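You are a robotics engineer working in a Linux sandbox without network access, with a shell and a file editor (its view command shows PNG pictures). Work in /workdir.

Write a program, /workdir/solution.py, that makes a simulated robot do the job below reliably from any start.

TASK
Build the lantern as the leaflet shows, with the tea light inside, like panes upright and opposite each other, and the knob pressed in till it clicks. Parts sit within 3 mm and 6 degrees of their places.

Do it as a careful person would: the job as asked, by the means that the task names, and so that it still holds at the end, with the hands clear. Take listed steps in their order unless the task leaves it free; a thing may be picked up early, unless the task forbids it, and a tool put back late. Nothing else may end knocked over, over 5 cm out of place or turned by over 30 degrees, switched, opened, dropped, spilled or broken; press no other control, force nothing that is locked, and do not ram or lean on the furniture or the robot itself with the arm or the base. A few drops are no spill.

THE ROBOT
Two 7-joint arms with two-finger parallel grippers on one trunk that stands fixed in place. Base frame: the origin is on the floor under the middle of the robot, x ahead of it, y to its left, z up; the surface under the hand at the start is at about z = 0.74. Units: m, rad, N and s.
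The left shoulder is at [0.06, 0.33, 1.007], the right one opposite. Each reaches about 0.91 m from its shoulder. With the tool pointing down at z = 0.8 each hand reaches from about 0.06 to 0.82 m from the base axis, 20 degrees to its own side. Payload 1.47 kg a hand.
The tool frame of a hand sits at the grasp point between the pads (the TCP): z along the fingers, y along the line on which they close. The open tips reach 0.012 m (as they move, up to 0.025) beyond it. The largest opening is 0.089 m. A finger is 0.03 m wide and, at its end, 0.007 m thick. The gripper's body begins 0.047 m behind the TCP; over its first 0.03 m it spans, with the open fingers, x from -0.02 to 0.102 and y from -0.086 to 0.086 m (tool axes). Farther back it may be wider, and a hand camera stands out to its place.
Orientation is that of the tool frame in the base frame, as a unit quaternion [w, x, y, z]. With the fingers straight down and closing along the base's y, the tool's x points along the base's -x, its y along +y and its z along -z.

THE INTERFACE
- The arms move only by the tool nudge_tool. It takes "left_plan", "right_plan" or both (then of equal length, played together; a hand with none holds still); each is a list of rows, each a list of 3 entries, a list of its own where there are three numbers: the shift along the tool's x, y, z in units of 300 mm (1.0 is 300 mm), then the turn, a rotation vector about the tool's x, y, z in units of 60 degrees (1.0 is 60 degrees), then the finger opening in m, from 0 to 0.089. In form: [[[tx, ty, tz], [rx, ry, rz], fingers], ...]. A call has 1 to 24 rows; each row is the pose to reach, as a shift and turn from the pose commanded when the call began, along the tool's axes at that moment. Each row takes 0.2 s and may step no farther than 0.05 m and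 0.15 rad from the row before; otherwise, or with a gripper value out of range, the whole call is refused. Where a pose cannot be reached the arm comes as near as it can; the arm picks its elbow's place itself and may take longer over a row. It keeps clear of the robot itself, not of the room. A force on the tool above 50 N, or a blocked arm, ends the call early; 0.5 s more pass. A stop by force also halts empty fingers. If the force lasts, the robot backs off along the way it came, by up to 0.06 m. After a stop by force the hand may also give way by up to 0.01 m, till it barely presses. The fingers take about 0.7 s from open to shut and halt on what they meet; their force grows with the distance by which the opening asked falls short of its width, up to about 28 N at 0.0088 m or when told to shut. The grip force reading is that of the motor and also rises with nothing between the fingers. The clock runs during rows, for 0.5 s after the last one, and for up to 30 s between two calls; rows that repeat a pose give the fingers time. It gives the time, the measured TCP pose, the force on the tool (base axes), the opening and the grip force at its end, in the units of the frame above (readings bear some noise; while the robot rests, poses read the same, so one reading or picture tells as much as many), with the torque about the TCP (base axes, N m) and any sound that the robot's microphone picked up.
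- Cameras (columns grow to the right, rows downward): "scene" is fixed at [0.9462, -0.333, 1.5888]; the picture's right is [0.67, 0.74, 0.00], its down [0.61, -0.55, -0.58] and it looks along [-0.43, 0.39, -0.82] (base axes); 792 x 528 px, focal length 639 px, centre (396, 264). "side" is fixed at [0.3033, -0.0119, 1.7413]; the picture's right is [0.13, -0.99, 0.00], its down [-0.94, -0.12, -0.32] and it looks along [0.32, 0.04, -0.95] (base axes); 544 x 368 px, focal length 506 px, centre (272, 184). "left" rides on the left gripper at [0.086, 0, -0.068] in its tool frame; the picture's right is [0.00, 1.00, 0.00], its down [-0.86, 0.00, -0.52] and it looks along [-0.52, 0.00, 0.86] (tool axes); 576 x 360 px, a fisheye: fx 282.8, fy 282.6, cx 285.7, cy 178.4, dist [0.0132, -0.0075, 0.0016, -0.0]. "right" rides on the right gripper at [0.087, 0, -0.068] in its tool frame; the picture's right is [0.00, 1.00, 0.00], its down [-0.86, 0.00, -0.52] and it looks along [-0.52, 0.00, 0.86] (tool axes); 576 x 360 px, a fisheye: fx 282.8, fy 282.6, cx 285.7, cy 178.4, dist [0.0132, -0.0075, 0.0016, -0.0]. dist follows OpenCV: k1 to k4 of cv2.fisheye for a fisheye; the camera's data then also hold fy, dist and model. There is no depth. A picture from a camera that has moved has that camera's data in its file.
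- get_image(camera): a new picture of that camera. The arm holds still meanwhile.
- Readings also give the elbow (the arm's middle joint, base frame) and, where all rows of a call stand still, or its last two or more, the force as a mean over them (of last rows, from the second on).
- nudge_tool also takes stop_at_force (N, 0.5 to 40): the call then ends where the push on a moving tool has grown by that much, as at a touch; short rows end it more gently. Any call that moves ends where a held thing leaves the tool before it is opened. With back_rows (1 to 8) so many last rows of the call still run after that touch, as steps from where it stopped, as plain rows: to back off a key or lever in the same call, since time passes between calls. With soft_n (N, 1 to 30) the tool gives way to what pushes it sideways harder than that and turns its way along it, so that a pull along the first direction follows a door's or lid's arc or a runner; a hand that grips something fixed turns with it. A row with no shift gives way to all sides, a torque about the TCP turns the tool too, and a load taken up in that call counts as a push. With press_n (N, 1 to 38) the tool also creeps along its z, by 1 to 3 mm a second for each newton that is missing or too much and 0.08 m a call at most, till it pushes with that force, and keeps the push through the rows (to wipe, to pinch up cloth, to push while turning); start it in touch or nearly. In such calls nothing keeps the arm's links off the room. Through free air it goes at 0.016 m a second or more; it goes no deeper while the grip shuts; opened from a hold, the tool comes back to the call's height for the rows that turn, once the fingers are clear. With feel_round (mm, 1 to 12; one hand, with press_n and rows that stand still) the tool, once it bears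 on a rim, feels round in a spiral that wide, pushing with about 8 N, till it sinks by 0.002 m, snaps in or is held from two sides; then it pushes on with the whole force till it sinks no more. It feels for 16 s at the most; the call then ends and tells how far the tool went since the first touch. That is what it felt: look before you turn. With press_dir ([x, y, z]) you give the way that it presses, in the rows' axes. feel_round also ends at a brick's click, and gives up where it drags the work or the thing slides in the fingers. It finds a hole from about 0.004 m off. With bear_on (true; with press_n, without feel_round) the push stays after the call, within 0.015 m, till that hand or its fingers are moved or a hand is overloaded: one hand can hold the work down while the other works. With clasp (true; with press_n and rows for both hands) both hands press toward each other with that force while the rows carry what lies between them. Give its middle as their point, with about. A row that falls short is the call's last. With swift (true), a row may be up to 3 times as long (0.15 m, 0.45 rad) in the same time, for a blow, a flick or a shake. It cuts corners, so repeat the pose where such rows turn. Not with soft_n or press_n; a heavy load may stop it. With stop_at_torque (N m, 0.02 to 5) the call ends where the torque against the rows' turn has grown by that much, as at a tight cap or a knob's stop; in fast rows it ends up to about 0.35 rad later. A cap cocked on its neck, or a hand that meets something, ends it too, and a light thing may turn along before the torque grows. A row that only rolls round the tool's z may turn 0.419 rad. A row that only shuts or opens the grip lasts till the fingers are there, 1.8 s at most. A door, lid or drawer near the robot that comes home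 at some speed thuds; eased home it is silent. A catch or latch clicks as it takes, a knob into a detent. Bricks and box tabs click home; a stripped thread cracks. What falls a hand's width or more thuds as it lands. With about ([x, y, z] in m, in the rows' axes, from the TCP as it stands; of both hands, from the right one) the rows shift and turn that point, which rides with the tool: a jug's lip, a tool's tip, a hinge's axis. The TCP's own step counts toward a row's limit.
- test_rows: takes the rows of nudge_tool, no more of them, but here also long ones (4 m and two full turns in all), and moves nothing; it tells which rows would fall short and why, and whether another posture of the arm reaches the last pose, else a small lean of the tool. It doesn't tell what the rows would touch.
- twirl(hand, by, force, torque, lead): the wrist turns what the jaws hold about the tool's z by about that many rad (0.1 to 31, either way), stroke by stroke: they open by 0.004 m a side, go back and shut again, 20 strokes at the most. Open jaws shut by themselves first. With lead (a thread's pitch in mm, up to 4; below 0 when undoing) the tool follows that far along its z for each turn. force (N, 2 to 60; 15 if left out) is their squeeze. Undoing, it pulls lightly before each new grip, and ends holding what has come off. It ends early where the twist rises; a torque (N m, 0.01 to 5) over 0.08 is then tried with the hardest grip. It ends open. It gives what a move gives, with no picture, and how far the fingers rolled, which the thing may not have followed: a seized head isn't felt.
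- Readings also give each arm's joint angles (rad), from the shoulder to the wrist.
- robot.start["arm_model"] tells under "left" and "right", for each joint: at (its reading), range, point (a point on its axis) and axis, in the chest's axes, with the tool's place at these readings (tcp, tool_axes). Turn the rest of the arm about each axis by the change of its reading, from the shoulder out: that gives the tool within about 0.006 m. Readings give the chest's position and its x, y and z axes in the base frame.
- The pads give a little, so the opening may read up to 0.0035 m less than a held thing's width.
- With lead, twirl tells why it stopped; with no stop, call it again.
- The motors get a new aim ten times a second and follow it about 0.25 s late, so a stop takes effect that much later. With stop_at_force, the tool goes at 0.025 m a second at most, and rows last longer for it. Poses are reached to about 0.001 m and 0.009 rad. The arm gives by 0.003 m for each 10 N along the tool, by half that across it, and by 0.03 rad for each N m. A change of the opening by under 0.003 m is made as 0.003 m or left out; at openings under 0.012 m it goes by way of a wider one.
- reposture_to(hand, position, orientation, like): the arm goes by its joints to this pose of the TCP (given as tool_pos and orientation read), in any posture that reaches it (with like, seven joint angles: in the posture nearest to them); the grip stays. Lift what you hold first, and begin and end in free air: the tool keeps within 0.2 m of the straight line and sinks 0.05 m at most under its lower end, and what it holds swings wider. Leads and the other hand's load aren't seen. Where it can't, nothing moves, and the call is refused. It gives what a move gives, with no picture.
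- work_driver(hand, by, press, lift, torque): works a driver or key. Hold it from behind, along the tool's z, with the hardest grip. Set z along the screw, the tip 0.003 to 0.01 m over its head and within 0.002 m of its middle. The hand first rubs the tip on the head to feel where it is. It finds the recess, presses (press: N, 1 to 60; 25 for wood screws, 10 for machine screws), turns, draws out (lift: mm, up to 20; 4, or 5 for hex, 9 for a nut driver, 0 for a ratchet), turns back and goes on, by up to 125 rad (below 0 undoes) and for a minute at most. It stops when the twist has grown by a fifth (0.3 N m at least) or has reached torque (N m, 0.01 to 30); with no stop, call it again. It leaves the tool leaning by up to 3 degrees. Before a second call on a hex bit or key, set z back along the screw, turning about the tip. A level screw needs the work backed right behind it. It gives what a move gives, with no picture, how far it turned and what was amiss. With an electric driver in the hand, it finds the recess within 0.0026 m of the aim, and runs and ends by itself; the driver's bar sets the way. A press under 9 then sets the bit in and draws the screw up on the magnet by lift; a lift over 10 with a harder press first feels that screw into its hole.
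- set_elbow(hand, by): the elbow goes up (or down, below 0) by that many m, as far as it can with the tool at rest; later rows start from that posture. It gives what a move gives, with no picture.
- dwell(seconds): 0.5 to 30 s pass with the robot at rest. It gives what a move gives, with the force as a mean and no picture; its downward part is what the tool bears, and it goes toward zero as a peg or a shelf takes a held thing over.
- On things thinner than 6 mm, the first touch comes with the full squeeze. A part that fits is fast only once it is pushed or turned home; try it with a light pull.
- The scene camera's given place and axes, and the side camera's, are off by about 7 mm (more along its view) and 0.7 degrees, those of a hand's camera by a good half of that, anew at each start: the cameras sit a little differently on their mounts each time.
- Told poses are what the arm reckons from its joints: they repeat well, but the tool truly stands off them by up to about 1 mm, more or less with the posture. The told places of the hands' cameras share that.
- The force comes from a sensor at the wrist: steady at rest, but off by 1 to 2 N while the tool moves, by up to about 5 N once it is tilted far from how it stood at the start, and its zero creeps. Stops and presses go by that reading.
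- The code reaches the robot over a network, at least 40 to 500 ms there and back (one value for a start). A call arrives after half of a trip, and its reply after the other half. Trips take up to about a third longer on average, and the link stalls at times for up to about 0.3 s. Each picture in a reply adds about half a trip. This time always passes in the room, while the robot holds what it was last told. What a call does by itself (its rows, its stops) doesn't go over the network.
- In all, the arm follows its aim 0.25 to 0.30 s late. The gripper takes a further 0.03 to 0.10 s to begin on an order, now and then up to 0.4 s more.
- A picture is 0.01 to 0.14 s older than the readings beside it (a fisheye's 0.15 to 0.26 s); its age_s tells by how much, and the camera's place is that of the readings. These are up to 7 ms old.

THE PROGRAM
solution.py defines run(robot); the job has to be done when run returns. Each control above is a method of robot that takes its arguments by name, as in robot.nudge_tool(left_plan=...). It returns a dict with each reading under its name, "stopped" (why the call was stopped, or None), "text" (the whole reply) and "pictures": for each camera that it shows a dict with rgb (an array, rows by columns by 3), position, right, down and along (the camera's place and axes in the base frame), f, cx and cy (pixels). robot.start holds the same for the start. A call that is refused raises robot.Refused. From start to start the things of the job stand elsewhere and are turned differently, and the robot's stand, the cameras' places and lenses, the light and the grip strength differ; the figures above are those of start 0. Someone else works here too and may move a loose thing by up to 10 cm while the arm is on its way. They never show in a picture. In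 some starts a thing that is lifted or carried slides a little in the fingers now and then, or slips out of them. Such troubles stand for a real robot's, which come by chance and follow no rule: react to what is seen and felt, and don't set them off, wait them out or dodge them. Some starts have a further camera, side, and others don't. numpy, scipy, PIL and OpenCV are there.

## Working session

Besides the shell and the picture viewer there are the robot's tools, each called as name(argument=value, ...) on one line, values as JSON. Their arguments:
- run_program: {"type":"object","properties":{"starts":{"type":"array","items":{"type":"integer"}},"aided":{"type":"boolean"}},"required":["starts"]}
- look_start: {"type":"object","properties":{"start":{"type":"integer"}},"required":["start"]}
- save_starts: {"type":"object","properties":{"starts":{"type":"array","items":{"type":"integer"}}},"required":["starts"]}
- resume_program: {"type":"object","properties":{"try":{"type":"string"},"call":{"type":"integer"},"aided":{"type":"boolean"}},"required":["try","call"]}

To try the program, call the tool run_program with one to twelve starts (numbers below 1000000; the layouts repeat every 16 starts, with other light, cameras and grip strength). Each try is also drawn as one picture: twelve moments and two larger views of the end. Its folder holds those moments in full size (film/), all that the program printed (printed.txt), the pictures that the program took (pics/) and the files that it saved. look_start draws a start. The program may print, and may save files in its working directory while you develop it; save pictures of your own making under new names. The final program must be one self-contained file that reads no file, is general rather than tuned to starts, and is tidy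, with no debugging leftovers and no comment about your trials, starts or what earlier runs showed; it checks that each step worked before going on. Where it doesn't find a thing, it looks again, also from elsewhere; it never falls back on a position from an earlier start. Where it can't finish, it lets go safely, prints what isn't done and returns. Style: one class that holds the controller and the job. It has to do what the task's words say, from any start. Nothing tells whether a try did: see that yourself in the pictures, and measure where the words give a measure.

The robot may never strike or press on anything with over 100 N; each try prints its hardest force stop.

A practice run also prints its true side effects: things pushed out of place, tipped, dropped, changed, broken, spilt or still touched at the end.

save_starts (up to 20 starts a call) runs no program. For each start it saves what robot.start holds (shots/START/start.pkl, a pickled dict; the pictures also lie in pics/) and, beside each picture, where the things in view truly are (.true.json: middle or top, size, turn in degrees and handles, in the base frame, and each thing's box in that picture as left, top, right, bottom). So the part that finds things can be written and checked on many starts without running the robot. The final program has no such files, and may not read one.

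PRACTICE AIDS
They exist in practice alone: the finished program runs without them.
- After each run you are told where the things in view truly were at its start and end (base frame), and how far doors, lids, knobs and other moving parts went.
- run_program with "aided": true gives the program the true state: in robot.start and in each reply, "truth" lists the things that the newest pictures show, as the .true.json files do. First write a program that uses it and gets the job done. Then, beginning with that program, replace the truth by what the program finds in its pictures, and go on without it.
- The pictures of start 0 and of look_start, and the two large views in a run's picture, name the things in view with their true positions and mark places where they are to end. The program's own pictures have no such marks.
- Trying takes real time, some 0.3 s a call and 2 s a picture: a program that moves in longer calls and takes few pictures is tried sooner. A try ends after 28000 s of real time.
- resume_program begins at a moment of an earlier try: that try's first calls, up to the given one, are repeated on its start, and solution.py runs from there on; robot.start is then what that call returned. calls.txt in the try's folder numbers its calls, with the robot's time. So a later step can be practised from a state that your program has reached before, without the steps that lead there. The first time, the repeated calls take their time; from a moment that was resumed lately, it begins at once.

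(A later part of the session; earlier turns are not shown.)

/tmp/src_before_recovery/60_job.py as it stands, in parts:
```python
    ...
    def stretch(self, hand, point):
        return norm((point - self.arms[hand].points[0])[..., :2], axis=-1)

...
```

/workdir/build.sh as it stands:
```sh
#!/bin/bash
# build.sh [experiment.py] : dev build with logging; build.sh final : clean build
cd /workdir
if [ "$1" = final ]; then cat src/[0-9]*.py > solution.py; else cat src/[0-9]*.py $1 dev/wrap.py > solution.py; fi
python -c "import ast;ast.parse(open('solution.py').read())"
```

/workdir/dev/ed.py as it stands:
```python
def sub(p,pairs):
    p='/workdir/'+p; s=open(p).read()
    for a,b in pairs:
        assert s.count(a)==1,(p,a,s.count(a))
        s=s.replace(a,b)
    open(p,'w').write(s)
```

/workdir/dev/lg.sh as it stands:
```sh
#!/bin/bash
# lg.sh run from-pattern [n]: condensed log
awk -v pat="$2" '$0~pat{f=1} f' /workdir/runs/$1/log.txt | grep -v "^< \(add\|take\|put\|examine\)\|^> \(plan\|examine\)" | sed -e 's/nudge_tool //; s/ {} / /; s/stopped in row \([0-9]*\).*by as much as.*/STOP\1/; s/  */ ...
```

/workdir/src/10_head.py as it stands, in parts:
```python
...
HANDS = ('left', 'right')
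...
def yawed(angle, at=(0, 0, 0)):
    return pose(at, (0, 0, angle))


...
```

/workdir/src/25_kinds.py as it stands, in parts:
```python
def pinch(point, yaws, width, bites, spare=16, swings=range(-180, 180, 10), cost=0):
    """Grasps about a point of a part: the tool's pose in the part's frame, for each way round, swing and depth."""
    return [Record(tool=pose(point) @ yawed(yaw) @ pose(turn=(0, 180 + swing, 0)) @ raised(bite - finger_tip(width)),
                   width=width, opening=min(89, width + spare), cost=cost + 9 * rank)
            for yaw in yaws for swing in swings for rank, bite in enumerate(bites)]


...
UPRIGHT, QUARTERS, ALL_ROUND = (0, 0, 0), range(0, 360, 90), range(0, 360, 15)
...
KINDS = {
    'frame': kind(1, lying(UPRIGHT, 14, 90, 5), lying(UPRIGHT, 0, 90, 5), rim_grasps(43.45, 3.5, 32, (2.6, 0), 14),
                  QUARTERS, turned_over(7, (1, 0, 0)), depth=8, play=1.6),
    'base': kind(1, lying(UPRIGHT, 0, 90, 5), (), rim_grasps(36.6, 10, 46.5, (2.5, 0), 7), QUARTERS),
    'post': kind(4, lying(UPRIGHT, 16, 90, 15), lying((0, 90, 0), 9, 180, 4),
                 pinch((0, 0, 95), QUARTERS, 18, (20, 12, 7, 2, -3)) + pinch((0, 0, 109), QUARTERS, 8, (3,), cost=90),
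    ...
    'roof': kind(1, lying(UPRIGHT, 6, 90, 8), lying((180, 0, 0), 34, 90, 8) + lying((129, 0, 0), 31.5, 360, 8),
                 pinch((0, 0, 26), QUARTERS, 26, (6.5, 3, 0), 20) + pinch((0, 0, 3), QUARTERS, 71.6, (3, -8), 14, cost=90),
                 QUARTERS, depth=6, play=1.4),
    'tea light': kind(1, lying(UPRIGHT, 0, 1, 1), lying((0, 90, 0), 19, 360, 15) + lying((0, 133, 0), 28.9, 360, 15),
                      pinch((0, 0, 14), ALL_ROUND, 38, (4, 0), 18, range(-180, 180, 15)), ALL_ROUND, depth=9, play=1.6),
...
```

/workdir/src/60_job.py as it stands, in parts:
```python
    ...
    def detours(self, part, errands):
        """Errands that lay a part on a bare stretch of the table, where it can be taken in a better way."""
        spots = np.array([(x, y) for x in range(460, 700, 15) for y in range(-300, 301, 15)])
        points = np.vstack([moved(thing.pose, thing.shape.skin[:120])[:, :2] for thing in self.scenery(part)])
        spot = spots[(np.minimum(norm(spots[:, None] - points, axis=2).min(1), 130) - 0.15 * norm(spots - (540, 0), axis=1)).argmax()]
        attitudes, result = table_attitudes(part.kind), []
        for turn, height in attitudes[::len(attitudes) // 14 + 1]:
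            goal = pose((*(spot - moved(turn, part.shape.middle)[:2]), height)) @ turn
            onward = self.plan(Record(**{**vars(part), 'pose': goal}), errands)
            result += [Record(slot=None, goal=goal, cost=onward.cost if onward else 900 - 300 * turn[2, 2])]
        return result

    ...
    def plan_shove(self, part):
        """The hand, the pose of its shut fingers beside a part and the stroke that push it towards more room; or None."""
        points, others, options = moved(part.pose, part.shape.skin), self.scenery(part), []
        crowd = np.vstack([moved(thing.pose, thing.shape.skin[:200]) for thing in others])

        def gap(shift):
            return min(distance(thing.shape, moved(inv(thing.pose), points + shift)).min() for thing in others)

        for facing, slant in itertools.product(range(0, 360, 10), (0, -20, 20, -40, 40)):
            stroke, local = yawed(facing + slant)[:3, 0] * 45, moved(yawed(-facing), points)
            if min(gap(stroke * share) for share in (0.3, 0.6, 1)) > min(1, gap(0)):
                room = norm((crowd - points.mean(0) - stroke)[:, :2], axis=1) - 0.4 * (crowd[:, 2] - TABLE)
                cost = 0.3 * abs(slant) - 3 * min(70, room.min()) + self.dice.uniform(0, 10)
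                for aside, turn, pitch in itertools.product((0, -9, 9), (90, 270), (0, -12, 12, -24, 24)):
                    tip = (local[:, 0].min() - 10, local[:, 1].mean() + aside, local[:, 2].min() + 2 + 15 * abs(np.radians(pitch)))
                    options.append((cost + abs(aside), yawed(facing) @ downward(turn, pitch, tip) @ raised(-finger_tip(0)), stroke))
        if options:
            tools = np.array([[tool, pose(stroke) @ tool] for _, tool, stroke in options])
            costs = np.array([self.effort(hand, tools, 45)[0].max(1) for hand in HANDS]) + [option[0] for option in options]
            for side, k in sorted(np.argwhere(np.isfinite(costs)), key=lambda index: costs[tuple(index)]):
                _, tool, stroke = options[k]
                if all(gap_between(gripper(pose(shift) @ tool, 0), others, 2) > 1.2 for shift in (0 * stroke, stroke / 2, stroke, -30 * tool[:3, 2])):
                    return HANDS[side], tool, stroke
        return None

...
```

```bash
cd /workdir/dev && cat /tmp/c1.txt | tail -n +8; python - <<'EOF'
from ed import sub
sub('src/60_job.py',[
("""                cost = 0.3 * abs(slant) - 3 * min(70, room.min()) + self.dice.uniform(0, 10)
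""","""                stretch = min(self.stretch(hand, points.mean(0) + stroke) for hand in HANDS)
                cost = 0.3 * abs(slant) - 3 * min(70, room.min()) + 2 * max(620, stretch) + self.dice.uniform(0, 10)
"""),
("""            result += [Record(slot=None, goal=goal, cost=onward.cost if onward else 900 - 300 * turn[2, 2])]
""","""            cost = onward.cost if onward else 900 - 300 * turn[2, 2]
            result += [Record(slot=None, goal=goal @ yawed(spin), cost=cost) for spin in KINDS[part.kind].turns]
"""),
])
EOF
pkill -f cover.py; (python cover.py 2 8 "tea light" > /tmp/c1.txt 2>&1 &) ; timeout 550 python cover.py 3 10 roof; cat /tmp/c1.txt
```

```text
tea light 14 [638.  97.] tilt 133 gap 51 post: l916/w38/13>30T l900/w38/0>0T l900/w38/0>0T l900/w38/0>0T l900/w38/0>0T LOOP 57s
roof 12 [ 432. -219.] tilt 180 gap 56 base: r1196/w72/30>21T l1180/w72/1>1T l1180/w72/1>1T l1180/w72/1>1T l1180/w72/1>1T LOOP 47s
roof 7 [ 499. -203.] tilt 129 gap 48 post: r1181/w72/1>1T r1179/w72/1>1T r1179/w72/1>1T r1179/w72/1>1T r1179/w72/1>1T LOOP 51s
roof 8 [592. -86.] tilt 180 gap 7 pane block: r1199/w72/40>11T l1179/w72/1>1T l1179/w72/1>1T l1179/w72/1>1T l1179/w72/1>1T LOOP 53s
roof 1 [574. -62.] tilt 129 gap 29 post: r1187/w72/11>11T r1179/w72/1>1T r1179/w72/1>1T r1179/w72/1>1T r1179/w72/1>1T LOOP 53s
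roof 4 [474.  14.] tilt 129 gap 45 post: r1184/w72/1>1T l1180/w72/1>1T l1180/w72/1>1T l1180/w72/1>1T l1180/w72/1>1T LOOP 61s
roof 14 [ 443. -176.] tilt 129 gap 66 base: l1180/w72/1>1T l1179/w72/1>1T l1179/w72/1>1T l1179/w72/1>1T l1179/w72/1>1T LOOP 55s
roof 3 [471.  82.] tilt 129 gap 27 base: r1202/w72/29>29T l1179/w72/1>1T l1179/w72/1>1T l1179/w72/1>1T l1179/w72/1>1T LOOP 58s
roof 6 [ 487. -133.] tilt 129 gap 24 base: l1187/w72/11>11T r1179/w72/1>1T r1179/w72/1>1T r1179/w72/1>1T r1179/w72/1>1T LOOP 56s
roof 10 [481.  15.] tilt 129 gap 3 base: r1187/w72/11>11T l1179/w72/1>1T l1179/w72/1>1T l1179/w72/1>1T l1179/w72/1>1T LOOP 55s
roof 14 [ 406. -145.] tilt 129 gap 65 base: l1180/w72/1>1T l1179/w72/1>1T l1179/w72/1>1T l1179/w72/1>1T l1179/w72/1>1T LOOP 53s
== roof bad 10 of 10
tea light 13 [476. -77.] tilt 90 gap 5 base: r63/w38/30>60T r1/w38/0>0 15s
tea light 4 [561. 202.] tilt 90 gap 28 base: l60/w38/30>60T r2/w38/0>0 15s
tea light 2 [583.  95.] tilt 133 gap 28 base: l916/w38/13>30T r60/w38/30>60T r1/w38/0>0 31s
tea light 9 [674.  22.] tilt 90 gap 45 frame: l100/w38/30>60T r0/w38/0>0 17s
tea light 14 [610. -79.] tilt 133 gap 12 base: r917/w38/18>30T l72/w38/33>60T l1/w38/0>0 28s
tea light 8 [468. -85.] tilt 133 gap 54 base: l916/w38/28>15T r900/w38/0>0T r900/w38/0>0T r900/w38/0>0T r900/w38/0>0T LOOP 80s
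tea light 2 [541. 146.] tilt 90 gap 7 knob: r905/w38/15>0T r60/w38/30>60T r1/w38/0>0 30s
tea light 14 [638.  97.] tilt 133 gap 51 post: l916/w38/13>30T l900/w38/0>0T l900/w38/0>0T l900/w38/0>0T l900/w38/0>0T LOOP 73s
== tea light bad 2 of 8
```

```bash
cd /workdir/dev && python - <<'EOF'
from ed import sub
sub('src/60_job.py',[
("""            cost = onward.cost if onward else 900 - 300 * turn[2, 2]
""","""            cost = onward.cost if onward else 900 - 300 * turn[2, 2] + self.dice.uniform(0, 60)
"""),
])
sub('src/25_kinds.py',[
("""pinch((0, 0, 3), QUARTERS, 71.6, (3, -8), 14, cost=90),
""","""pinch((0, 0, 3), QUARTERS, 71.6, (3, -8), 14, cost=90)
                 + pinch((0, 0, 16.5), QUARTERS, 71.6, (8,), 14, (-90, -80, 80, 90), cost=90),
"""),
])
EOF
(python cover.py 2 8 "tea light" > /tmp/c1.txt 2>&1 &) ; timeout 550 python cover.py 3 8 roof; sleep 30; cat /tmp/c1.txt
```

```text
roof 12 [ 432. -219.] tilt 180 gap 56 base: r284/w72/30>21T l175/w72/49>80 10s
roof 7 [ 499. -203.] tilt 129 gap 48 post: r171/w72/49>80 1s
roof 8 [592. -86.] tilt 180 gap 7 pane block: r282/w72/40>11T r172/w72/49>80 10s
roof 1 [574. -62.] tilt 129 gap 29 post: l274/w72/11>11T r172/w72/49>80 11s
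roof 4 [474.  14.] tilt 129 gap 45 post: l171/w72/49>80 1s
roof 14 [ 443. -176.] tilt 129 gap 66 base: r222/w72/49>80 1s
roof 3 [471.  82.] tilt 129 gap 27 base: r174/w72/49>80 1s
roof 6 [ 487. -133.] tilt 129 gap 24 base: l272/w72/11>11T r171/w72/49>80 11s
== roof bad 0 of 8
tea light 13 [476. -77.] tilt 90 gap 5 base: r63/w38/30>60T r1/w38/0>0 15s
tea light 4 [561. 202.] tilt 90 gap 28 base: l60/w38/30>60T r2/w38/0>0 16s
tea light 2 [583.  95.] tilt 133 gap 28 base: l919/w38/13>30T r36/w38/60>30T r1/w38/0>0 33s
```

```bash
cd /workdir && sleep 200; cat /tmp/c1.txt | tail -n +4; pkill -f cover.py; ./build.sh
```

```text
tea light 9 [674.  22.] tilt 90 gap 45 frame: l100/w38/30>60T r0/w38/0>0 17s
tea light 14 [610. -79.] tilt 133 gap 12 base: l928/w38/31>21T l60/w38/30>60T l1/w38/0>0 28s
tea light 8 [468. -85.] tilt 133 gap 54 base: r918/w38/13>30T l34/w38/60>30T l0/w38/0>0 32s
tea light 2 [541. 146.] tilt 90 gap 7 knob: r909/w38/15>0T r36/w38/60>30T r1/w38/0>0 33s
tea light 14 [638.  97.] tilt 133 gap 51 post: l925/w38/13>33T l60/w38/30>60T l1/w38/0>0 28s
== tea light bad 0 of 8
```

run_program(starts=[70,64,65,66,67,68,69,71], aided=true)

```text
start 70: the program ran to its end; ended at 1543 s after 543 calls; force stops 0; side effects: none; picture: runs/022_start70/film.png
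truly, at the start (base frame, m): lantern base middle [0.517, 0.006, 0.747], turned 50.0 degrees; grooved post middle [0.657, 0.167, 0.808], turned 99.0 degrees; grooved post middle [0.666, 0.115, 0.808], turned -171.0 degrees; grooved post middle [0.674, 0.064, 0.808], turned 99.0 degrees; grooved post middle [0.682, 0.012, 0.808], turned -171.0 degrees; battery tea light middle [0.649, 0.265, 0.76], turned -172.0 degrees; red star pane middle [0.664, -0.216, 0.797], turned 4.0 degrees; green tree pane middle [0.67, -0.316, 0.797], turned 4.0 degrees; red star pane middle [0.667, -0.266, 0.797], turned 4.0 degrees; green tree pane middle [0.673, -0.366, 0.797], turned 4.0 degrees; top frame middle [0.52, 0.184, 0.757], turned -77.0 degrees; lantern roof middle [0.484, -0.154, 0.76], turned -107.0 degrees; brass knob middle [0.714, 0.036, 0.747], turned 31.0 degrees; frame rest middle [0.52, 0.184, 0.747], turned -77.0 degrees; post block middle [0.674, 0.064, 0.748], turned -81.0 degrees
truly, at the end (base frame, m): lantern base middle [0.517, 0.006, 0.747], turned 50.0 degrees; grooved post middle [0.457, 0.001, 0.806], turned -40.0 degrees; grooved post middle [0.512, 0.065, 0.806], turned -130.0 degrees; grooved post middle [0.522, -0.053, 0.806], turned 50.0 degrees; grooved post middle [0.576, 0.011, 0.806], turned 139.0 degrees; battery tea light middle [0.517, 0.005, 0.765], turned -169.0 degrees; red star pane middle [0.549, -0.021, 0.806], turned 50.0 degrees; green tree pane middle [0.49, -0.027, 0.806], turned -40.0 degrees; red star pane middle [0.485, 0.033, 0.806], turned 50.0 degrees; green tree pane middle [0.544, 0.038, 0.806], turned -40.0 degrees; top frame middle [0.517, 0.005, 0.862], turned -130.0 degrees; lantern roof middle [0.517, 0.004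, 0.88], turned -130.0 degrees; brass knob middle [0.517, 0.004, 0.909], turned 169.0 degrees
Setback: the tea light is not where it was seen.
height 0.1
placed tea light 0.82 [-0.4  0.3 -0.7]
height 6.8
height 7.0
height 7.4
height 5.9
height -0.1
placed post 0.87 [0.6 0.1 0.1]
height 1.1
placed post 0.95 [ 0.1 -0.4  0.6]
height 0.9
placed post 0.91 [-0.3 -0.7  0.2]
height 1.1
placed post 0.97 [-0.  -0.1  0.4]
height -1.1
placed red pane 0.61 [-0.2 -2.2 -0.3]
height -0.3
placed red pane 0.51 [0.4 0.1 0.6]
height -0.9
placed green pane 0.76 [ 0.3  0.1 -1.5]
height -1.1
placed green pane 0.77 [ 0.2 -1.2  1.4]
height 0.7
placed frame 0.85 [-1.  -1.1  0.5]
height 0.7
placed roof 0.94 [-1.2 -1.3  0.7]
Setback: the knob could not be grasped as it lay.
Setback: the knob could not be grasped as it lay.
Setback: the knob could not be grasped as it lay.
Setback: the knob could not be grasped as it lay.
Setback: the knob could not be grasped as it lay.
placed knob 0.85 [-2.3 -1.7  4.3]
The lantern is built.
real 1789 cpu 409

start 64: the program ran to its end; ended at 1455 s after 525 calls; force stops 0; side effects: none; picture: runs/022_start64/film.png
truly, at the start (base frame, m): lantern base middle [0.594, 0.035, 0.747], turned 102.0 degrees; grooved post middle [0.716, 0.367, 0.808], turned 87.0 degrees; grooved post middle [0.714, 0.315, 0.808], turned 177.0 degrees; grooved post middle [0.712, 0.263, 0.808], turned 87.0 degrees; grooved post middle [0.709, 0.211, 0.808], turned 177.0 degrees; battery tea light middle [0.479, 0.021, 0.76], turned -19.0 degrees; red star pane middle [0.639, -0.096, 0.797], turned 17.0 degrees; green tree pane middle [0.669, -0.191, 0.797], turned 17.0 degrees; red star pane middle [0.654, -0.143, 0.797], turned 17.0 degrees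; green tree pane middle [0.684, -0.239, 0.797], turned 17.0 degrees; top frame middle [0.503, 0.368, 0.757], turned -52.0 degrees; lantern roof middle [0.436, -0.101, 0.76], turned 102.0 degrees; brass knob middle [0.752, 0.442, 0.747], turned 65.0 degrees; pane block middle [0.661, -0.166, 0.751], turned -73.0 degrees; frame rest middle [0.503, 0.368, 0.747], turned -52.0 degrees
truly, at the end (base frame, m): lantern base middle [0.594, 0.035, 0.747], turned 102.0 degrees; grooved post middle [0.544, 0.067, 0.806], turned -77.0 degrees; grooved post middle [0.562, -0.015, 0.806], turned 12.0 degrees; grooved post middle [0.644, 0.002, 0.806], turned 101.0 degrees; grooved post middle [0.627, 0.085, 0.806], turned -168.0 degrees; red star pane middle [0.603, -0.006, 0.806], turned 13.0 degrees; green tree pane middle [0.553, 0.025, 0.806], turned 102.0 degrees; red star pane middle [0.586, 0.076, 0.806], turned 12.0 degrees; green tree pane middle [0.636, 0.043, 0.806], turned 102.0 degrees; top frame middle [0.595, 0.034, 0.862], turned -78.0 degrees; lantern roof middle [0.595, 0.034, 0.88], turned 102.0 degrees; brass knob middle [0.656, 0.067, 0.754], turned 174.0 degrees; frame rest middle [0.503, 0.367, 0.747], turned -52.0 degrees
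height 0.8
placed tea light 0.8 [ 0.7  0.3 -0.7]
height 1.1
placed post 0.93 [ 0.1 -0.4  0.2]
height 0.9
placed post 0.85 [-0.4  0.   0.5]
height 0.8
placed post 0.92 [ 0.  -0.7  0.5]
height 1.5
placed post 0.89 [-0.3 -0.   0.6]
height -0.3
placed red pane 0.74 [-1.1  0.1  0.6]
height -1.7
placed red pane 0.48 [-0.2  1.6  2.2]
height -0.8
placed green pane 0.88 [0.9 3.5 1.6]
height -1.3
placed green pane 0.85 [-0.3 -0.9  0.4]
height 0.2
placed frame 0.79 [0.6 0.1 0.7]
height 0.4
placed roof 0.96 [ 0.7 -0.6  0.9]
placed knob 0.0 [ 1.1 -1.2  3.8]
Setback: the knob is not where it was seen.
Setback: no knob is to be seen.
Setback: the knob is not where it was seen.
Setback: the knob is not where it was seen.
Setback: the knob is not where it was seen.
Setback: the knob is not where it was seen.
Setback: the knob is not where it was seen.
Setback: the knob is not where it was seen.
Not done: knob, click of the knob.
real 1491 cpu 233

start 65: the program ran to its end; ended at 1031 s after 459 calls; force stops 0; side effects: none; picture: runs/022_start65/film.png
truly, at the start (base frame, m): lantern base middle [0.512, 0.087, 0.747], turned -13.0 degrees; grooved post middle [0.678, 0.413, 0.808], turned 85.0 degrees; grooved post middle [0.674, 0.361, 0.808], turned 175.0 degrees; grooved post middle [0.669, 0.309, 0.808], turned 85.0 degrees; grooved post middle [0.665, 0.257, 0.808], turned 175.0 degrees; battery tea light middle [0.446, 0.27, 0.76], turned 112.0 degrees; red star pane middle [0.707, 0.072, 0.797], turned 1.0 degrees; green tree pane middle [0.709, -0.028, 0.797], turned 1.0 degrees; red star pane middle [0.708, 0.022, 0.797], turned 1.0 degrees; green tree pane middle [0.71, -0.078, 0.797], turned 1.0 degrees; top frame middle [0.47, 0.463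, 0.757], turned -86.0 degrees; lantern roof middle [0.619, -0.177, 0.76], turned -176.0 degrees; brass knob middle [0.605, 0.238, 0.747], turned -53.0 degrees; post block middle [0.669, 0.309, 0.748], turned -95.0 degrees; frame rest middle [0.47, 0.463, 0.747], turned -86.0 degrees
truly, at the end (base frame, m): lantern base middle [0.514, 0.087, 0.747], turned -14.0 degrees; grooved post middle [0.463, 0.056, 0.807], turned -12.0 degrees; grooved post middle [0.483, 0.138, 0.806], turned -104.0 degrees; grooved post middle [0.545, 0.036, 0.806], turned 77.0 degrees; grooved post middle [0.565, 0.118, 0.807], turned 167.0 degrees; battery tea light middle [0.514, 0.087, 0.765], turned 104.0 degrees; red star pane middle [0.555, 0.077, 0.806], turned 76.0 degrees; green tree pane middle [0.504, 0.046, 0.806], turned -14.0 degrees; red star pane middle [0.473, 0.097, 0.806], turned 76.0 degrees; green tree pane middle [0.525, 0.128, 0.806], turned -13.0 degrees; top frame middle [0.514, 0.087, 0.863], turned -104.0 degrees; lantern roof middle [0.515, 0.086, 0.88], turned 166.0 degrees; brass knob middle [0.515, 0.086, 0.909], turned 133.0 degrees; frame rest middle [0.47, 0.463, 0.747], turned -86.0 degrees
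height 0.3
placed tea light 0.76 [ 0.1 -0.3 -0.8]
height 7.0
height -3.1
placed post 0.89 [-0.3 -0.1  0.7]
height 0.8
placed post 0.94 [0.2 0.  0.3]
height 1.5
placed post 0.91 [-0.2 -0.2  0.8]
height 0.9
placed post 0.94 [-0.3  0.1  0.4]
height -1.0
placed red pane 0.69 [ 1.9 -1.1 -0.1]
height 9.3
height 0.7
placed post 0.79 [ 0.2 -0.5  0.6]
height 8.8
height 1.2
placed post 0.76 [-0.6 -0.5  0.4]
height -1.0
placed red pane 0.75 [-0.5  0.7  0.2]
height -0.8
placed green pane 0.81 [-0.9  0.   0. ]
height -1.2
placed green pane 0.74 [-0.6 -0.2  0.2]
height 1.4
placed frame 0.81 [-0.5 -0.7  0.4]
height 1.2
placed roof 0.91 [-0.9 -0.8  0.9]
placed knob 0.88 [-1.4 -0.8  5.6]
The lantern is built.
real 1156 cpu 99

start 66: the program ran to its end; ended at 4220 s after 1378 calls; force stops 0; side effects: none; picture: runs/022_start66/film.png
truly, at the start (base frame, m): lantern base middle [0.623, 0.004, 0.747], turned 92.0 degrees; grooved post middle [0.667, 0.377, 0.808], turned 76.0 degrees; grooved post middle [0.654, 0.327, 0.808], turned 166.0 degrees; grooved post middle [0.641, 0.277, 0.808], turned 76.0 degrees; grooved post middle [0.629, 0.226, 0.808], turned 166.0 degrees; battery tea light middle [0.472, 0.459, 0.76], turned -10.0 degrees; red star pane middle [0.555, -0.145, 0.797], turned 22.0 degrees; green tree pane middle [0.592, -0.238, 0.797], turned 22.0 degrees; red star pane middle [0.574, -0.191, 0.797], turned 22.0 degrees; green tree pane middle [0.61, -0.284, 0.797], turned 22.0 degrees; top frame middle [0.446, 0.289, 0.757], turned -96.0 degrees; lantern roof middle [0.422, -0.139, 0.76], turned -7.0 degrees; brass knob middle [0.546, 0.21, 0.747], turned -161.0 degrees; pane block middle [0.582, -0.213, 0.751], turned -68.0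 degrees; frame rest middle [0.446, 0.289, 0.747], turned -96.0 degrees
truly, at the end (base frame, m): lantern base middle [0.623, 0.005, 0.747], turned 92.0 degrees; grooved post middle [0.666, -0.036, 0.806], turned 91.0 degrees; grooved post middle [0.58, 0.046, 0.806], turned -89.0 degrees; grooved post middle [0.582, -0.039, 0.806], turned 3.0 degrees; grooved post middle [0.664, 0.048, 0.806], turned -177.0 degrees; battery tea light middle [0.623, 0.005, 0.765], turned -13.0 degrees; red star pane middle [0.624, -0.038, 0.806], turned 2.0 degrees; green tree pane middle [0.581, 0.004, 0.806], turned 92.0 degrees; red star pane middle [0.622, 0.047, 0.806], turned 1.0 degrees; green tree pane middle [0.665, 0.006, 0.806], turned 92.0 degrees; top frame middle [0.623, 0.004, 0.863], turned -88.0 degrees; lantern roof middle [0.624, 0.004, 0.88], turned 2.0 degrees; brass knob middle [0.46, 0.105, 0.755], turned -116.0 degrees; frame rest middle [0.446, 0.289, 0.747], turned -96.0 degrees
height -1.5
placed tea light 0.8 [ 0.8 -0.1 -0.2]
height 0.4
placed post 0.86 [ 0.1 -0.5 -0.1]
Setback: the left hand has no clear way.
Setback: the left hand has no clear way.
Setback: the left hand has no clear way.
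Setback: the left hand has no clear way.
Setback: the left hand has no clear way.
Setback: the left hand has no clear way.
height 0.6
placed post 0.91 [ 0.4 -0.2 -0.1]
height 7.2
height 6.6
height 7.3
height 1.1
placed post 0.88 [-0.5 -0.1  0.4]
height 1.5
placed post 0.94 [-0.  -0.2  0.7]
height -0.5
placed red pane 0.51 [-0.1 -0.8  0.8]
height -0.7
placed red pane 0.71 [0.2 1.5 1. ]
height -0.5
placed green pane 0.87 [-0.4  0.5  0.6]
height -0.6
placed green pane 0.68 [ 0.4  0.  -0.7]
height 1.7
placed frame 0.84 [ 0.5  0.1 -0.3]
height 0.1
placed roof 0.93 [ 1.  -0.  -0.2]
placed knob 0.0 [-0.   0.2  6.1]
Setback: the knob is not where it was seen.
Setback: the left hand has no clear way.
Not done: knob, click of the knob.
real 4524 cpu 1359

start 67: the program ran to its end; ended at 826 s after 366 calls; force stops 0; side effects: none; picture: runs/022_start67/film.png
truly, at the start (base frame, m): lantern base middle [0.479, -0.047, 0.747], turned -71.0 degrees; grooved post middle [0.629, 0.498, 0.808], turned 120.0 degrees; grooved post middle [0.655, 0.453, 0.808], turned -150.0 degrees; grooved post middle [0.681, 0.408, 0.808], turned 120.0 degrees; grooved post middle [0.707, 0.363, 0.808], turned -150.0 degrees; battery tea light middle [0.588, 0.169, 0.76], turned -65.0 degrees; red star pane middle [0.702, 0.006, 0.797], turned -22.0 degrees; green tree pane middle [0.664, -0.086, 0.797], turned -22.0 degrees; red star pane middle [0.683, -0.04, 0.797], turned -22.0 degrees; green tree pane middle [0.645, -0.132, 0.797], turned -22.0 degrees; top frame middle [0.461, 0.453, 0.757], turned -111.0 degrees; lantern roof middle [0.46, 0.137, 0.76], turned 45.0 degrees; brass knob middle [0.53, 0.283, 0.747], turned 160.0 degrees; pane block middle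 [0.674, -0.062, 0.751], turned -112.0 degrees; frame rest middle [0.461, 0.453, 0.747], turned -111.0 degrees
truly, at the end (base frame, m): lantern base middle [0.48, -0.047, 0.747], turned -71.0 degrees; grooved post middle [0.426, -0.021, 0.806], turned -69.0 degrees; grooved post middle [0.454, -0.1, 0.806], turned 19.0 degrees; grooved post middle [0.533, -0.073, 0.806], turned 109.0 degrees; grooved post middle [0.506, 0.006, 0.806], turned -161.0 degrees; battery tea light middle [0.48, -0.047, 0.765], turned -73.0 degrees; red star pane middle [0.494, -0.086, 0.806], turned 19.0 degrees; green tree pane middle [0.44, -0.061, 0.806], turned -71.0 degrees; red star pane middle [0.466, -0.007, 0.806], turned 19.0 degrees; green tree pane middle [0.52, -0.034, 0.806], turned -71.0 degrees; top frame middle [0.48, -0.047, 0.862], turned -161.0 degrees; lantern roof middle [0.481, -0.047, 0.88], turned 19.0 degrees; brass knob middle [0.481, -0.047, 0.909], turned 154.0 degrees; frame rest middle [0.461, 0.453, 0.747], turned -111.0 degrees
height 0.9
placed tea light 0.77 [ 0.6 -0.3 -0.8]
height 1.0
placed post 0.85 [-0.   0.2  0.4]
height 1.1
placed post 0.92 [-0.7  0.6 -0. ]
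height 0.8
placed post 0.94 [-0.4 -0.4  0.8]
height 1.4
placed post 0.92 [ 0.2 -0.2  1. ]
height -0.9
placed red pane 0.66 [0.2 0.7 0.7]
height -1.1
placed red pane 0.71 [-1.3 -0.2 -1. ]
height -0.2
placed green pane 0.61 [0.  0.4 0. ]
height -1.3
placed green pane 0.67 [-0.2  0.3  1.7]
height 1.0
placed frame 0.76 [ 0.3 -1.1  0.4]
height 0.5
placed roof 0.94 [ 0.5 -0.9  0.8]
placed knob 0.86 [ 0.4 -1.2  3.4]
The lantern is built.
real 920 cpu 82

start 68: the program ran to its end; ended at 863 s after 382 calls; force stops 0; side effects: none; picture: runs/022_start68/film.png
truly, at the start (base frame, m): lantern base middle [0.477, 0.169, 0.747], turned 49.0 degrees; grooved post middle [0.636, 0.551, 0.808], turned 83.0 degrees; grooved post middle [0.63, 0.499, 0.808], turned 173.0 degrees; grooved post middle [0.624, 0.448, 0.808], turned 83.0 degrees; grooved post middle [0.618, 0.396, 0.808], turned 173.0 degrees; battery tea light middle [0.709, 0.179, 0.76], turned -53.0 degrees; red star pane middle [0.64, 0.014, 0.797], turned -21.0 degrees; green tree pane middle [0.604, -0.079, 0.797], turned -21.0 degrees; red star pane middle [0.622, -0.032, 0.797], turned -21.0 degrees; green tree pane middle [0.586, -0.126, 0.797], turned -21.0 degrees; top frame middle [0.492, 0.455, 0.757], turned -94.0 degrees; lantern roof middle [0.465, -0.078, 0.76], turned 63.0 degrees; brass knob middle [0.747, 0.256, 0.747], turned 119.0 degrees; frame rest middle [0.492, 0.455, 0.747], turned -94.0 degrees; pane block middle [0.613, -0.054, 0.751], turned -111.0 degrees; post block middle [0.624, 0.448, 0.748], turned -97.0 degrees
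truly, at the end (base frame, m): lantern base middle [0.478, 0.169, 0.747], turned 48.0 degrees; grooved post middle [0.418, 0.165, 0.806], turned -42.0 degrees; grooved post middle [0.474, 0.228, 0.806], turned -130.0 degrees; grooved post middle [0.481, 0.109, 0.806], turned 48.0 degrees; grooved post middle [0.537, 0.172, 0.806], turned 138.0 degrees; battery tea light middle [0.479, 0.169, 0.765], turned -115.0 degrees; red star pane middle [0.509, 0.141, 0.806], turned 48.0 degrees; green tree pane middle [0.449, 0.138, 0.806], turned -42.0 degrees; red star pane middle [0.446, 0.197, 0.806], turned 48.0 degrees; green tree pane middle [0.506, 0.201, 0.806], turned -42.0 degrees; top frame middle [0.478, 0.169, 0.863], turned -132.0 degrees; lantern roof middle [0.479, 0.169, 0.88], turned 48.0 degrees; brass knob middle [0.479, 0.169, 0.909], turned 108.0 degrees; frame rest middle [0.492, 0.455, 0.747], turned -94.0 degrees; post block middle [0.624, 0.448, 0.748], turned -97.0 degrees
height -0.8
placed tea light 0.86 [ 0.6 -0.1 -0.9]
height 1.7
placed post 0.91 [-0.1 -0.1  0.5]
height 1.0
placed post 0.89 [-0.5 -0.4  0.2]
height 0.7
placed post 0.91 [ 0.3 -0.5 -1.2]
height 7.4
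height 6.0
height 0.3
placed post 0.92 [-0.7 -0.5 -0.1]
height -0.9
placed red pane 0.71 [ 0.7 -0.2  0.1]
height -1.1
placed red pane 0.48 [1.7 0.3 1. ]
height -1.0
placed green pane 0.85 [-0.   2.2  1.4]
height -1.4
placed green pane 0.59 [ 1.2 -0.6  0.4]
height 1.0
placed frame 0.76 [ 0.  -0.1 -0.3]
height 0.1
placed roof 0.98 [ 0.3 -0.6  0.1]
placed knob 0.81 [-0.1 -0.6  4. ]
The lantern is built.
real 954 cpu 76

start 69: the program ran to its end; ended at 3006 s after 1318 calls; force stops 0; side effects: none; picture: runs/022_start69/film.png
truly, at the start (base frame, m): lantern base middle [0.52, 0.033, 0.747], turned -7.0 degrees; grooved post middle [0.759, 0.376, 0.808], turned 81.0 degrees; grooved post middle [0.75, 0.325, 0.808], turned 171.0 degrees; grooved post middle [0.742, 0.274, 0.808], turned 81.0 degrees; grooved post middle [0.734, 0.223, 0.808], turned 171.0 degrees; battery tea light middle [0.475, 0.181, 0.76], turned -84.0 degrees; red star pane middle [0.605, -0.161, 0.797], turned -6.0 degrees; green tree pane middle [0.595, -0.26, 0.797], turned -6.0 degrees; red star pane middle [0.6, -0.211, 0.797], turned -6.0 degrees; green tree pane middle [0.59, -0.31, 0.797], turned -6.0 degrees; top frame middle [0.593, 0.239, 0.757], turned -89.0 degrees; lantern roof middle [0.681, -0.023, 0.76], turned -178.0 degrees; brass knob middle [0.658, 0.064, 0.747], turned -128.0 degrees; pane block middle [0.598, -0.234, 0.751], turned -96.0 degrees; frame rest middle [0.593, 0.239, 0.747], turned -89.0 degrees; post block middle [0.742, 0.274, 0.748], turned -99.0 degrees
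truly, at the end (base frame, m): lantern base middle [0.521, 0.032, 0.747], turned -7.0 degrees; grooved post middle [0.474, -0.004, 0.806], turned -8.0 degrees; grooved post middle [0.485, 0.08, 0.806], turned -97.0 degrees; grooved post middle [0.557, -0.015, 0.806], turned 83.0 degrees; grooved post middle [0.569, 0.069, 0.806], turned 173.0 degrees; battery tea light middle [0.522, 0.032, 0.765], turned -114.0 degrees; red star pane middle [0.479, 0.038, 0.806], turned 83.0 degrees; green tree pane middle [0.516, -0.01, 0.806], turned -7.0 degrees; red star pane middle [0.563, 0.027, 0.806], turned 83.0 degrees; green tree pane middle [0.527, 0.074, 0.806], turned -7.0 degrees; top frame middle [0.522, 0.032, 0.862], turned -98.0 degrees; lantern roof middle [0.522, 0.032, 0.88], turned 171.0 degrees; brass knob middle [0.576, 0.186, 0.747], turned -137.0 degrees
height 0.8
placed tea light 0.76 [ 0.5 -0.6 -0.8]
height 0.1
placed post 0.94 [ 0.2 -0.1  0.5]
height 1.5
placed post 0.88 [ 0.4 -0.4 -0.1]
height 0.7
placed post 0.91 [-0.5 -0.5 -0. ]
height 0.6
placed post 0.9 [-0.2 -0.1  0.1]
height -0.6
placed red pane 0.57 [ 2.3 -0.8 -0.3]
height -1.0
placed red pane 0.55 [ 0.4 -0.1 -0.3]
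height -0.7
placed green pane 0.65 [-0.7 -0.  -1.7]
height -1.3
placed green pane 0.72 [0.1 3.  1.3]
height 6.7
height 8.5
height 8.2
height 8.6
height 8.5
height 7.7
height 8.1
height 8.2
height 8.7
height 8.1
Setback: the frame does not go in.
height 8.7
height 8.7
height 8.0
height 8.4
height 7.9
height 8.3
height 8.3
height 8.4
height 8.6
height 8.8
Setback: the frame does not go in.
height 9.3
height 9.0
height 8.9
height 9.6
height 8.6
height 8.2
height 9.2
height 7.6
height 8.4
height 8.0
Setback: the frame does not go in.
height 8.6
height 8.5
height 7.9
height 8.6
height 8.4
height 7.9
height 8.5
height 8.0
height 8.1
height 8.3
Setback: the frame does not go in.
height 9.0
height 7.8
height 8.0
height 8.7
height 8.2
height 7.6
height 8.1
height 8.5
height 8.6
height 8.1
Setback: the frame does not go in.
height 8.7
height 8.4
height 8.1
height 8.6
height 7.8
height 8.3
height 8.4
height 8.0
height 7.6
height 7.7
Setback: the frame does not go in.
height 8.6
height 8.2
height 8.2
height 7.9
height 7.4
height 7.7
height 8.5
height 7.6
height 8.4
height 7.9
Setback: the frame does not go in.
height 8.8
height 8.0
height 8.2
height 8.5
height 0.7
placed frame 0.39 [-0.8  0.9  2.7]
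height 5.2
height 6.4
height 4.3
height 4.7
height 5.4
height 3.3
placed roof 0.93 [-0.4  0.3  3. ]
placed knob 0.0 [-0.9 -1.5  8.5]
Setback: the knob is not where it was seen.
placed knob 0.0 [-1.2  1.5 10.1]
Setback: the knob is not where it was seen.
placed knob 0.0 [-2.1 -0.2  7.8]
Setback: the knob is not where it was seen.
Setback: the knob is not where it was seen.
Setback: the knob is not where it was seen.
Setback: the knob could not be grasped as it lay.
Setback: no knob is to be seen.
Setback: the knob could not be grasped as it lay.
Not done: knob, click of the knob.
real 3655 cpu 700

start 71: the program ran to its end; ended at 964 s after 420 calls; force stops 0; side effects: none; picture: runs/022_start71/film.png
truly, at the start (base frame, m): lantern base middle [0.554, -0.028, 0.747], turned 117.0 degrees; grooved post middle [0.703, 0.276, 0.808], turned 96.0 degrees; grooved post middle [0.709, 0.225, 0.808], turned -174.0 degrees; grooved post middle [0.715, 0.173, 0.808], turned 96.0 degrees; grooved post middle [0.72, 0.121, 0.808], turned -174.0 degrees; battery tea light middle [0.412, -0.043, 0.76], turned 23.0 degrees; red star pane middle [0.662, -0.262, 0.797], turned -4.0 degrees; green tree pane middle [0.655, -0.362, 0.797], turned -4.0 degrees; red star pane middle [0.658, -0.312, 0.797], turned -4.0 degrees; green tree pane middle [0.651, -0.412, 0.797], turned -4.0 degrees; top frame middle [0.536, 0.203, 0.757], turned -102.0 degrees; lantern roof middle [0.527, -0.224, 0.76], turned 85.0 degrees; brass knob middle [0.575, 0.338, 0.747], turned 169.0 degrees
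truly, at the end (base frame, m): lantern base middle [0.554, -0.028, 0.747], turned 117.0 degrees; grooved post middle [0.498, -0.009, 0.806], turned -65.0 degrees; grooved post middle [0.535, -0.084, 0.806], turned 27.0 degrees; grooved post middle [0.611, -0.047, 0.806], turned 117.0 degrees; grooved post middle [0.573, 0.028, 0.806], turned -154.0 degrees; battery tea light middle [0.555, -0.028, 0.765], turned 49.0 degrees; red star pane middle [0.573, -0.066, 0.806], turned 27.0 degrees; green tree pane middle [0.517, -0.047, 0.806], turned 117.0 degrees; red star pane middle [0.535, 0.01, 0.806], turned 27.0 degrees; green tree pane middle [0.592, -0.009, 0.806], turned 117.0 degrees; top frame middle [0.554, -0.027, 0.863], turned -153.0 degrees; lantern roof middle [0.555, -0.028, 0.88], turned 117.0 degrees; brass knob middle [0.555, -0.028, 0.909], turned 132.0 degrees
height 0.8
placed tea light 0.76 [ 0.6 -0.3 -0.9]
Setback: the post is not where it was seen.
height 1.0
placed post 0.84 [0.  0.4 0.8]
height 0.9
placed post 0.85 [-0.4  0.2  0.6]
height 7.7
height 7.6
height 2.4
placed post 0.96 [-0.8 -0.3  1. ]
height 6.5
height 7.3
height 1.7
placed post 0.95 [ 0.1 -0.4  1.1]
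height -1.3
placed red pane 0.63 [-0.1 -1.6  0.3]
height -1.2
placed red pane 0.62 [0.8 0.4 0.8]
height -0.3
placed green pane 0.78 [-0.6  0.4  0.9]
height -0.7
placed green pane 0.65 [ 0.   0.3 -0.2]
height 2.1
placed frame 0.85 [-1.1 -1.2  0.9]
height 0.6
placed roof 0.92 [-1.1 -0.6  1.1]
placed knob 0.92 [-0.9 -1.6  5.1]
The lantern is built.
real 1055 cpu 90
```

```bash
cd /workdir; dev/lg.sh 022_start64 "> fetch ..knob" 75 190
```

```text
> fetch ['knob']
#319 t=803.7 right n=17 p=[370.1 -539.9 1059.2] w=88.8 F=[-0.3, 0.1, 0.3] 
#320 t=808.1 left n=17 p=[742.1 424.4 852.1] w=88.8 F=[0.0, -0.1, -1.1] 
#321 pic left
#322 t=812.8 left n=16 p=[726.3 451. 848.9] w=88.8 F=[0.1, 0.1, -0.9] 
#323 pic left
 fit knob v=2 q=0.93 at [759.66 442.57 745.99] moved [-0.72 -0.27 0.92] turned [1.7 -0.36 -1.61] ERR [-1.12 -0.76 0.45] yaw -39.0 tilt 80.6/79
< plan 1.1s ('left', 79, 18, 225, 0, 19, 60)
> take ['knob']
#324 t=816.6 left n=7 p=[721. 436.5 808.7] w=32.0 F=[-0.1, -0.2, -1.3] 
#325 pic left
 fit knob v=1 q=0.81 at [759.86 442.32 745.42] moved [0.24 -0.24 0.02] turned [-0. 0.04 -0.45] ERR [-0.89 -0.93 0.15] yaw 33.2 tilt 79.0/79
 fit knob v=3 q=0.89 at [759.79 442.5 745.77] moved [0.18 -0.07 0.37] turned [0.18 -0.53 -0.1] ERR [-0.96 -0.82 0.4] yaw 33.0 tilt 79.5/79
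#326 t=818.2 left n=2 p=[724.2 437.9 798.5] w=32.0 F=[0.1, 0.0, -1.2] 
#327 t=821.0 left n=10 {'stop_at_force': 5} p=[734.6 438. 770.8] w=32.0 F=[0.0, -0.1, -1.0] 
#328 t=822.9 left n=3 p=[734.6 438.1 771.1] w=17.6 F=[0.2, -0.1, -0.8] 
#329 t=825.1 left n=7 p=[734.3 438.7 805.7] w=17.6 F=[0.1, 0.2, -1.4] 
< fetch 1.9s 
> put ['left', 'knob']
#330 t=831.0 left n=24 p=[605.1 50.8 953.] w=17.6 F=[-0.6, 0.3, -1.5] 
#331 t=832.0 left n=1 p=[606. 51. 952.9] w=17.6 F=[-0.6, 0.0, -1.4] 
#332 t=836.6 right n=18 p=[622.3 -124.4 1030.7] w=88.8 F=[-1.3, 0.9, 0.6] 
#333 pic left
#334 pic right
 fit base+ v=1 q=0.69 at [594.29 33.23 738.69] moved [-0.23 -1.03 -1.31] turned [-0.12 -0.16 -0.4] ERR [0.27 -1.75 -1.29] yaw -0.2 tilt 0.2/0
 fit base+ v=1 q=0.84 at [596.54 34.98 736.37] moved [2.26 1.75 -2.32] turned [-0.06 -0.04 0.07] ERR [2.52 0. -3.61] yaw -0.2 tilt 0.3/0
 fit roof v=2 q=0.62 at [594.91 32.59 865.56] moved [0.16 -0.46 0.01] turned [-0.17 0.32 0.12] ERR [-0.1 -1.33 -0.42] yaw -0.3 tilt 0.3/0
 fit knob v=2 q=0.69 at [593.62 32.49 922.46] moved [-1.25 -1.54 -0.43] turned [0.06 0.72 0.01] ERR [-0.31 -1.56 -0.54] yaw -10.3 tilt 0.6/2
#335 t=839.8 left n=5 p=[606.4 50.8 938.1] w=17.6 F=[-0.4, 0.0, -1.6] 
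#336 t=841.4 left n=4 p=[607.3 51.9 938.2] w=17.6 F=[-0.6, 0.5, -1.4] 
#337 t=843.0 left n=4 p=[607.1 51.9 937.8] w=17.6 F=[-0.5, 0.3, -1.5] 
#338 t=844.6 left n=4 p=[606.6 50.4 938.] w=17.6 F=[-0.6, 0.2, -1.4] 
#339 t=846.2 left n=4 p=[607.3 51.7 938.3] w=17.6 F=[-0.5, 0.3, -1.5] 
#340 t=847.9 left n=9 {'stop_at_force': 3} p=[607.5 52. 936.6] w=17.6 F=[-0.6, 0.4, -0.8] STOP4
#341 t=849.9 left n=6 {'press_n': 6, 'press_dir': [0.8634466308884914, -0.009204675975395482, 0.5043562129561818]} p=[607.7 51.8 935.5] w=17.6 F=[-1.1, 0.9, 4.9] 
#342 t=851.9 left n=6 {'press_n': 11, 'press_dir': [0.864464163260784, -0.011195487268665665, 0.5025697677961237]} p=[607.6 51.6 935.1] w=17.6 F=[-0.8, 2.0, 10.0] 
#343 t=853.9 left n=6 {'press_n': 2, 'press_dir': [0.8659752576025161, -0.01418456129213049, 0.4998856383626213]} p=[607.4 51.9 935.2] w=17.6 F=[-0.3, 0.7, 1.6] 
#344 pic left
#345 pic right
 fit base+ v=1 q=0.75 at [593.66 32.98 738.82] moved [-0.62 -0.26 -1.18] turned [-0.17 -0.06 0.06] ERR [-0.35 -2. -1.16] yaw -0.2 tilt 0.2/0
 fit base+ v=1 q=0.86 at [596.56 34.87 736.48] moved [2.9 1.9 -2.34] turned [0.07 -0.22 0.06] ERR [2.53 -0.11 -3.5] yaw -0.1 tilt 0.3/0
 fit roof v=2 q=0.73 at [594.5 32.31 865.64] moved [-0.02 -0.12 -0.05] turned [-0.2 0.18 0.22] ERR [-0.44 -1.54 -0.34] yaw -0.1 tilt 0.6/0
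 fit knob v=2 q=0.58 at [594.64 32.21 904.88] moved [-0.59 -0.95 0.06] turned [-3.05 2.37 -0.05] ERR [-0.95 -1.26 -0.15] yaw -11.4 tilt 4.2/3
 fit knob v=2 q=0.59 at [594.52 32.01 904.88] moved [1.21 1.74 -1.69] turned [3.14 -1.82 0.03] ERR [-0.95 -1.25 -0.17] yaw -11.4 tilt 5.8/3
 fit knob v=2 q=0.57 at [595.01 32.79 905.04] moved [-2.26 -3.45 1.41] turned [-6.98 4.92 -0.08] ERR [-0.96 -1.25 0.04] yaw -11.3 tilt 0.3/3
 fit knob v=2 q=0.52 at [594.55 32.13 903.97] moved [-0.74 -0.98 6.15] turned [-4.22 3.2 -0.07] ERR [-0.91 -1.16 -1.08] yaw -11.4 tilt 5.7/3
 fit knob v=2 q=0.58 at [594.53 32.03 904.87] moved [1.16 1.79 5.31] turned [3.14 -1.82 0.03] ERR [-0.94 -1.24 -0.17] yaw -11.4 tilt 5.8/3
 fit knob v=2 q=0.20 at [597.68 35.21 892.52] moved [0.35 -0.99 -4.11] turned [-2.6 1.75 0.12] ERR [1.21 0.48 -12.52] yaw -11.1 tilt 5.5/3
 fit knob v=2 q=0.06 at [592.84 28.8 893.14] moved [-2.52 -4.27 2.32] turned [-3.91 2.68 0.01] ERR [-2.71 -4.53 -11.9] yaw -11.3 tilt 5.1/3
 fit knob v=2 q=0.19 at [592.97 29.46 895.44] moved [-0.47 -0.74 2.88] turned [-0.14 0.19 -0.] ERR [-2.2 -3.3 -9.69] yaw -11.4 tilt 9.6/3
 fit knob v=2 q=0.23 at [598.8 38.52 891.87] moved [1.41 2.37 2.24] turned [2.18 -1.45 0.] ERR [1.84 3.05 -13.3] yaw -11.2 tilt 11.2/3
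#346 t=857.1 left n=3 p=[607.4 51.7 933.2] w=27.2 F=[-0.4, 0.3, -1.3] ['heard: thud']
#347 t=859.4 left n=7 p=[625.3 81.5 953.4] w=27.2 F=[-0.6, -0.1, -1.3] 
#348 pic left
#349 pic right
 fit base+ v=1 q=0.77 at [593.85 33.06 738.85] moved [0.18 0.08 -1.15] turned [-0.23 -0.11 -0.05] ERR [-0.17 -1.91 -1.13] yaw -0.2 tilt 0.3/0
 fit base+ v=1 q=0.85 at [596.48 35.02 736.36] moved [2.64 1.96 -2.49] turned [0.08 -0.16 0.12] ERR [2.45 0.04 -3.62] yaw -0.1 tilt 0.3/0
 fit knob v=2 q=0.00 at [594.88 32.78 902.68] moved [0. 0. 0.] turned [-0. 0. 0.] ERR [-61.14 -34.2 157.68] yaw -27.3 tilt 0.2/35
placed knob 0.0 [1.1 -1.2 3.8]
= state 349
> fetch ['knob']
#350 t=865.2 right n=18 p=[369.5 -539.8 1060.] w=88.8 F=[-0.1, 0.1, 0.1] 
#351 t=868.3 left n=10 p=[597.6 51.5 1014.5] w=88.8 F=[0.0, 0.2, -1.4] 
#352 pic left
#353 t=873.0 left n=16 p=[588.9 35. 1016.1] w=88.8 F=[-0.1, 0.4, -1.1] 
#354 pic left
#355 t=877.5 left n=15 p=[585. 15.8 1014.7] w=88.8 F=[0.0, 0.1, -1.1] 
#356 pic left
#357 t=881.7 left n=13 p=[576.4 39.4 1014.5] w=88.8 F=[0.0, 0.0, -1.1] 
#358 pic left
 fit knob v=4 q=0.14 at [594.5 33.76 902.23] moved [-0.38 0.97 -0.46] turned [5.06 2.69 10.34] ERR [-61.04 -33.98 157.18] yaw -17.1 tilt 5.6/35
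Setback: the knob is not where it was seen.
> survey []
#359 t=887.9 left n=24 p=[482. 451.9 1054.2] w=88.8 F=[0.3, -0.1, -1.1] 
#360 t=891.2 left n=12 p=[370.1 539.7 1059.7] w=88.8 F=[0.1, 0.1, -1.3] 
```

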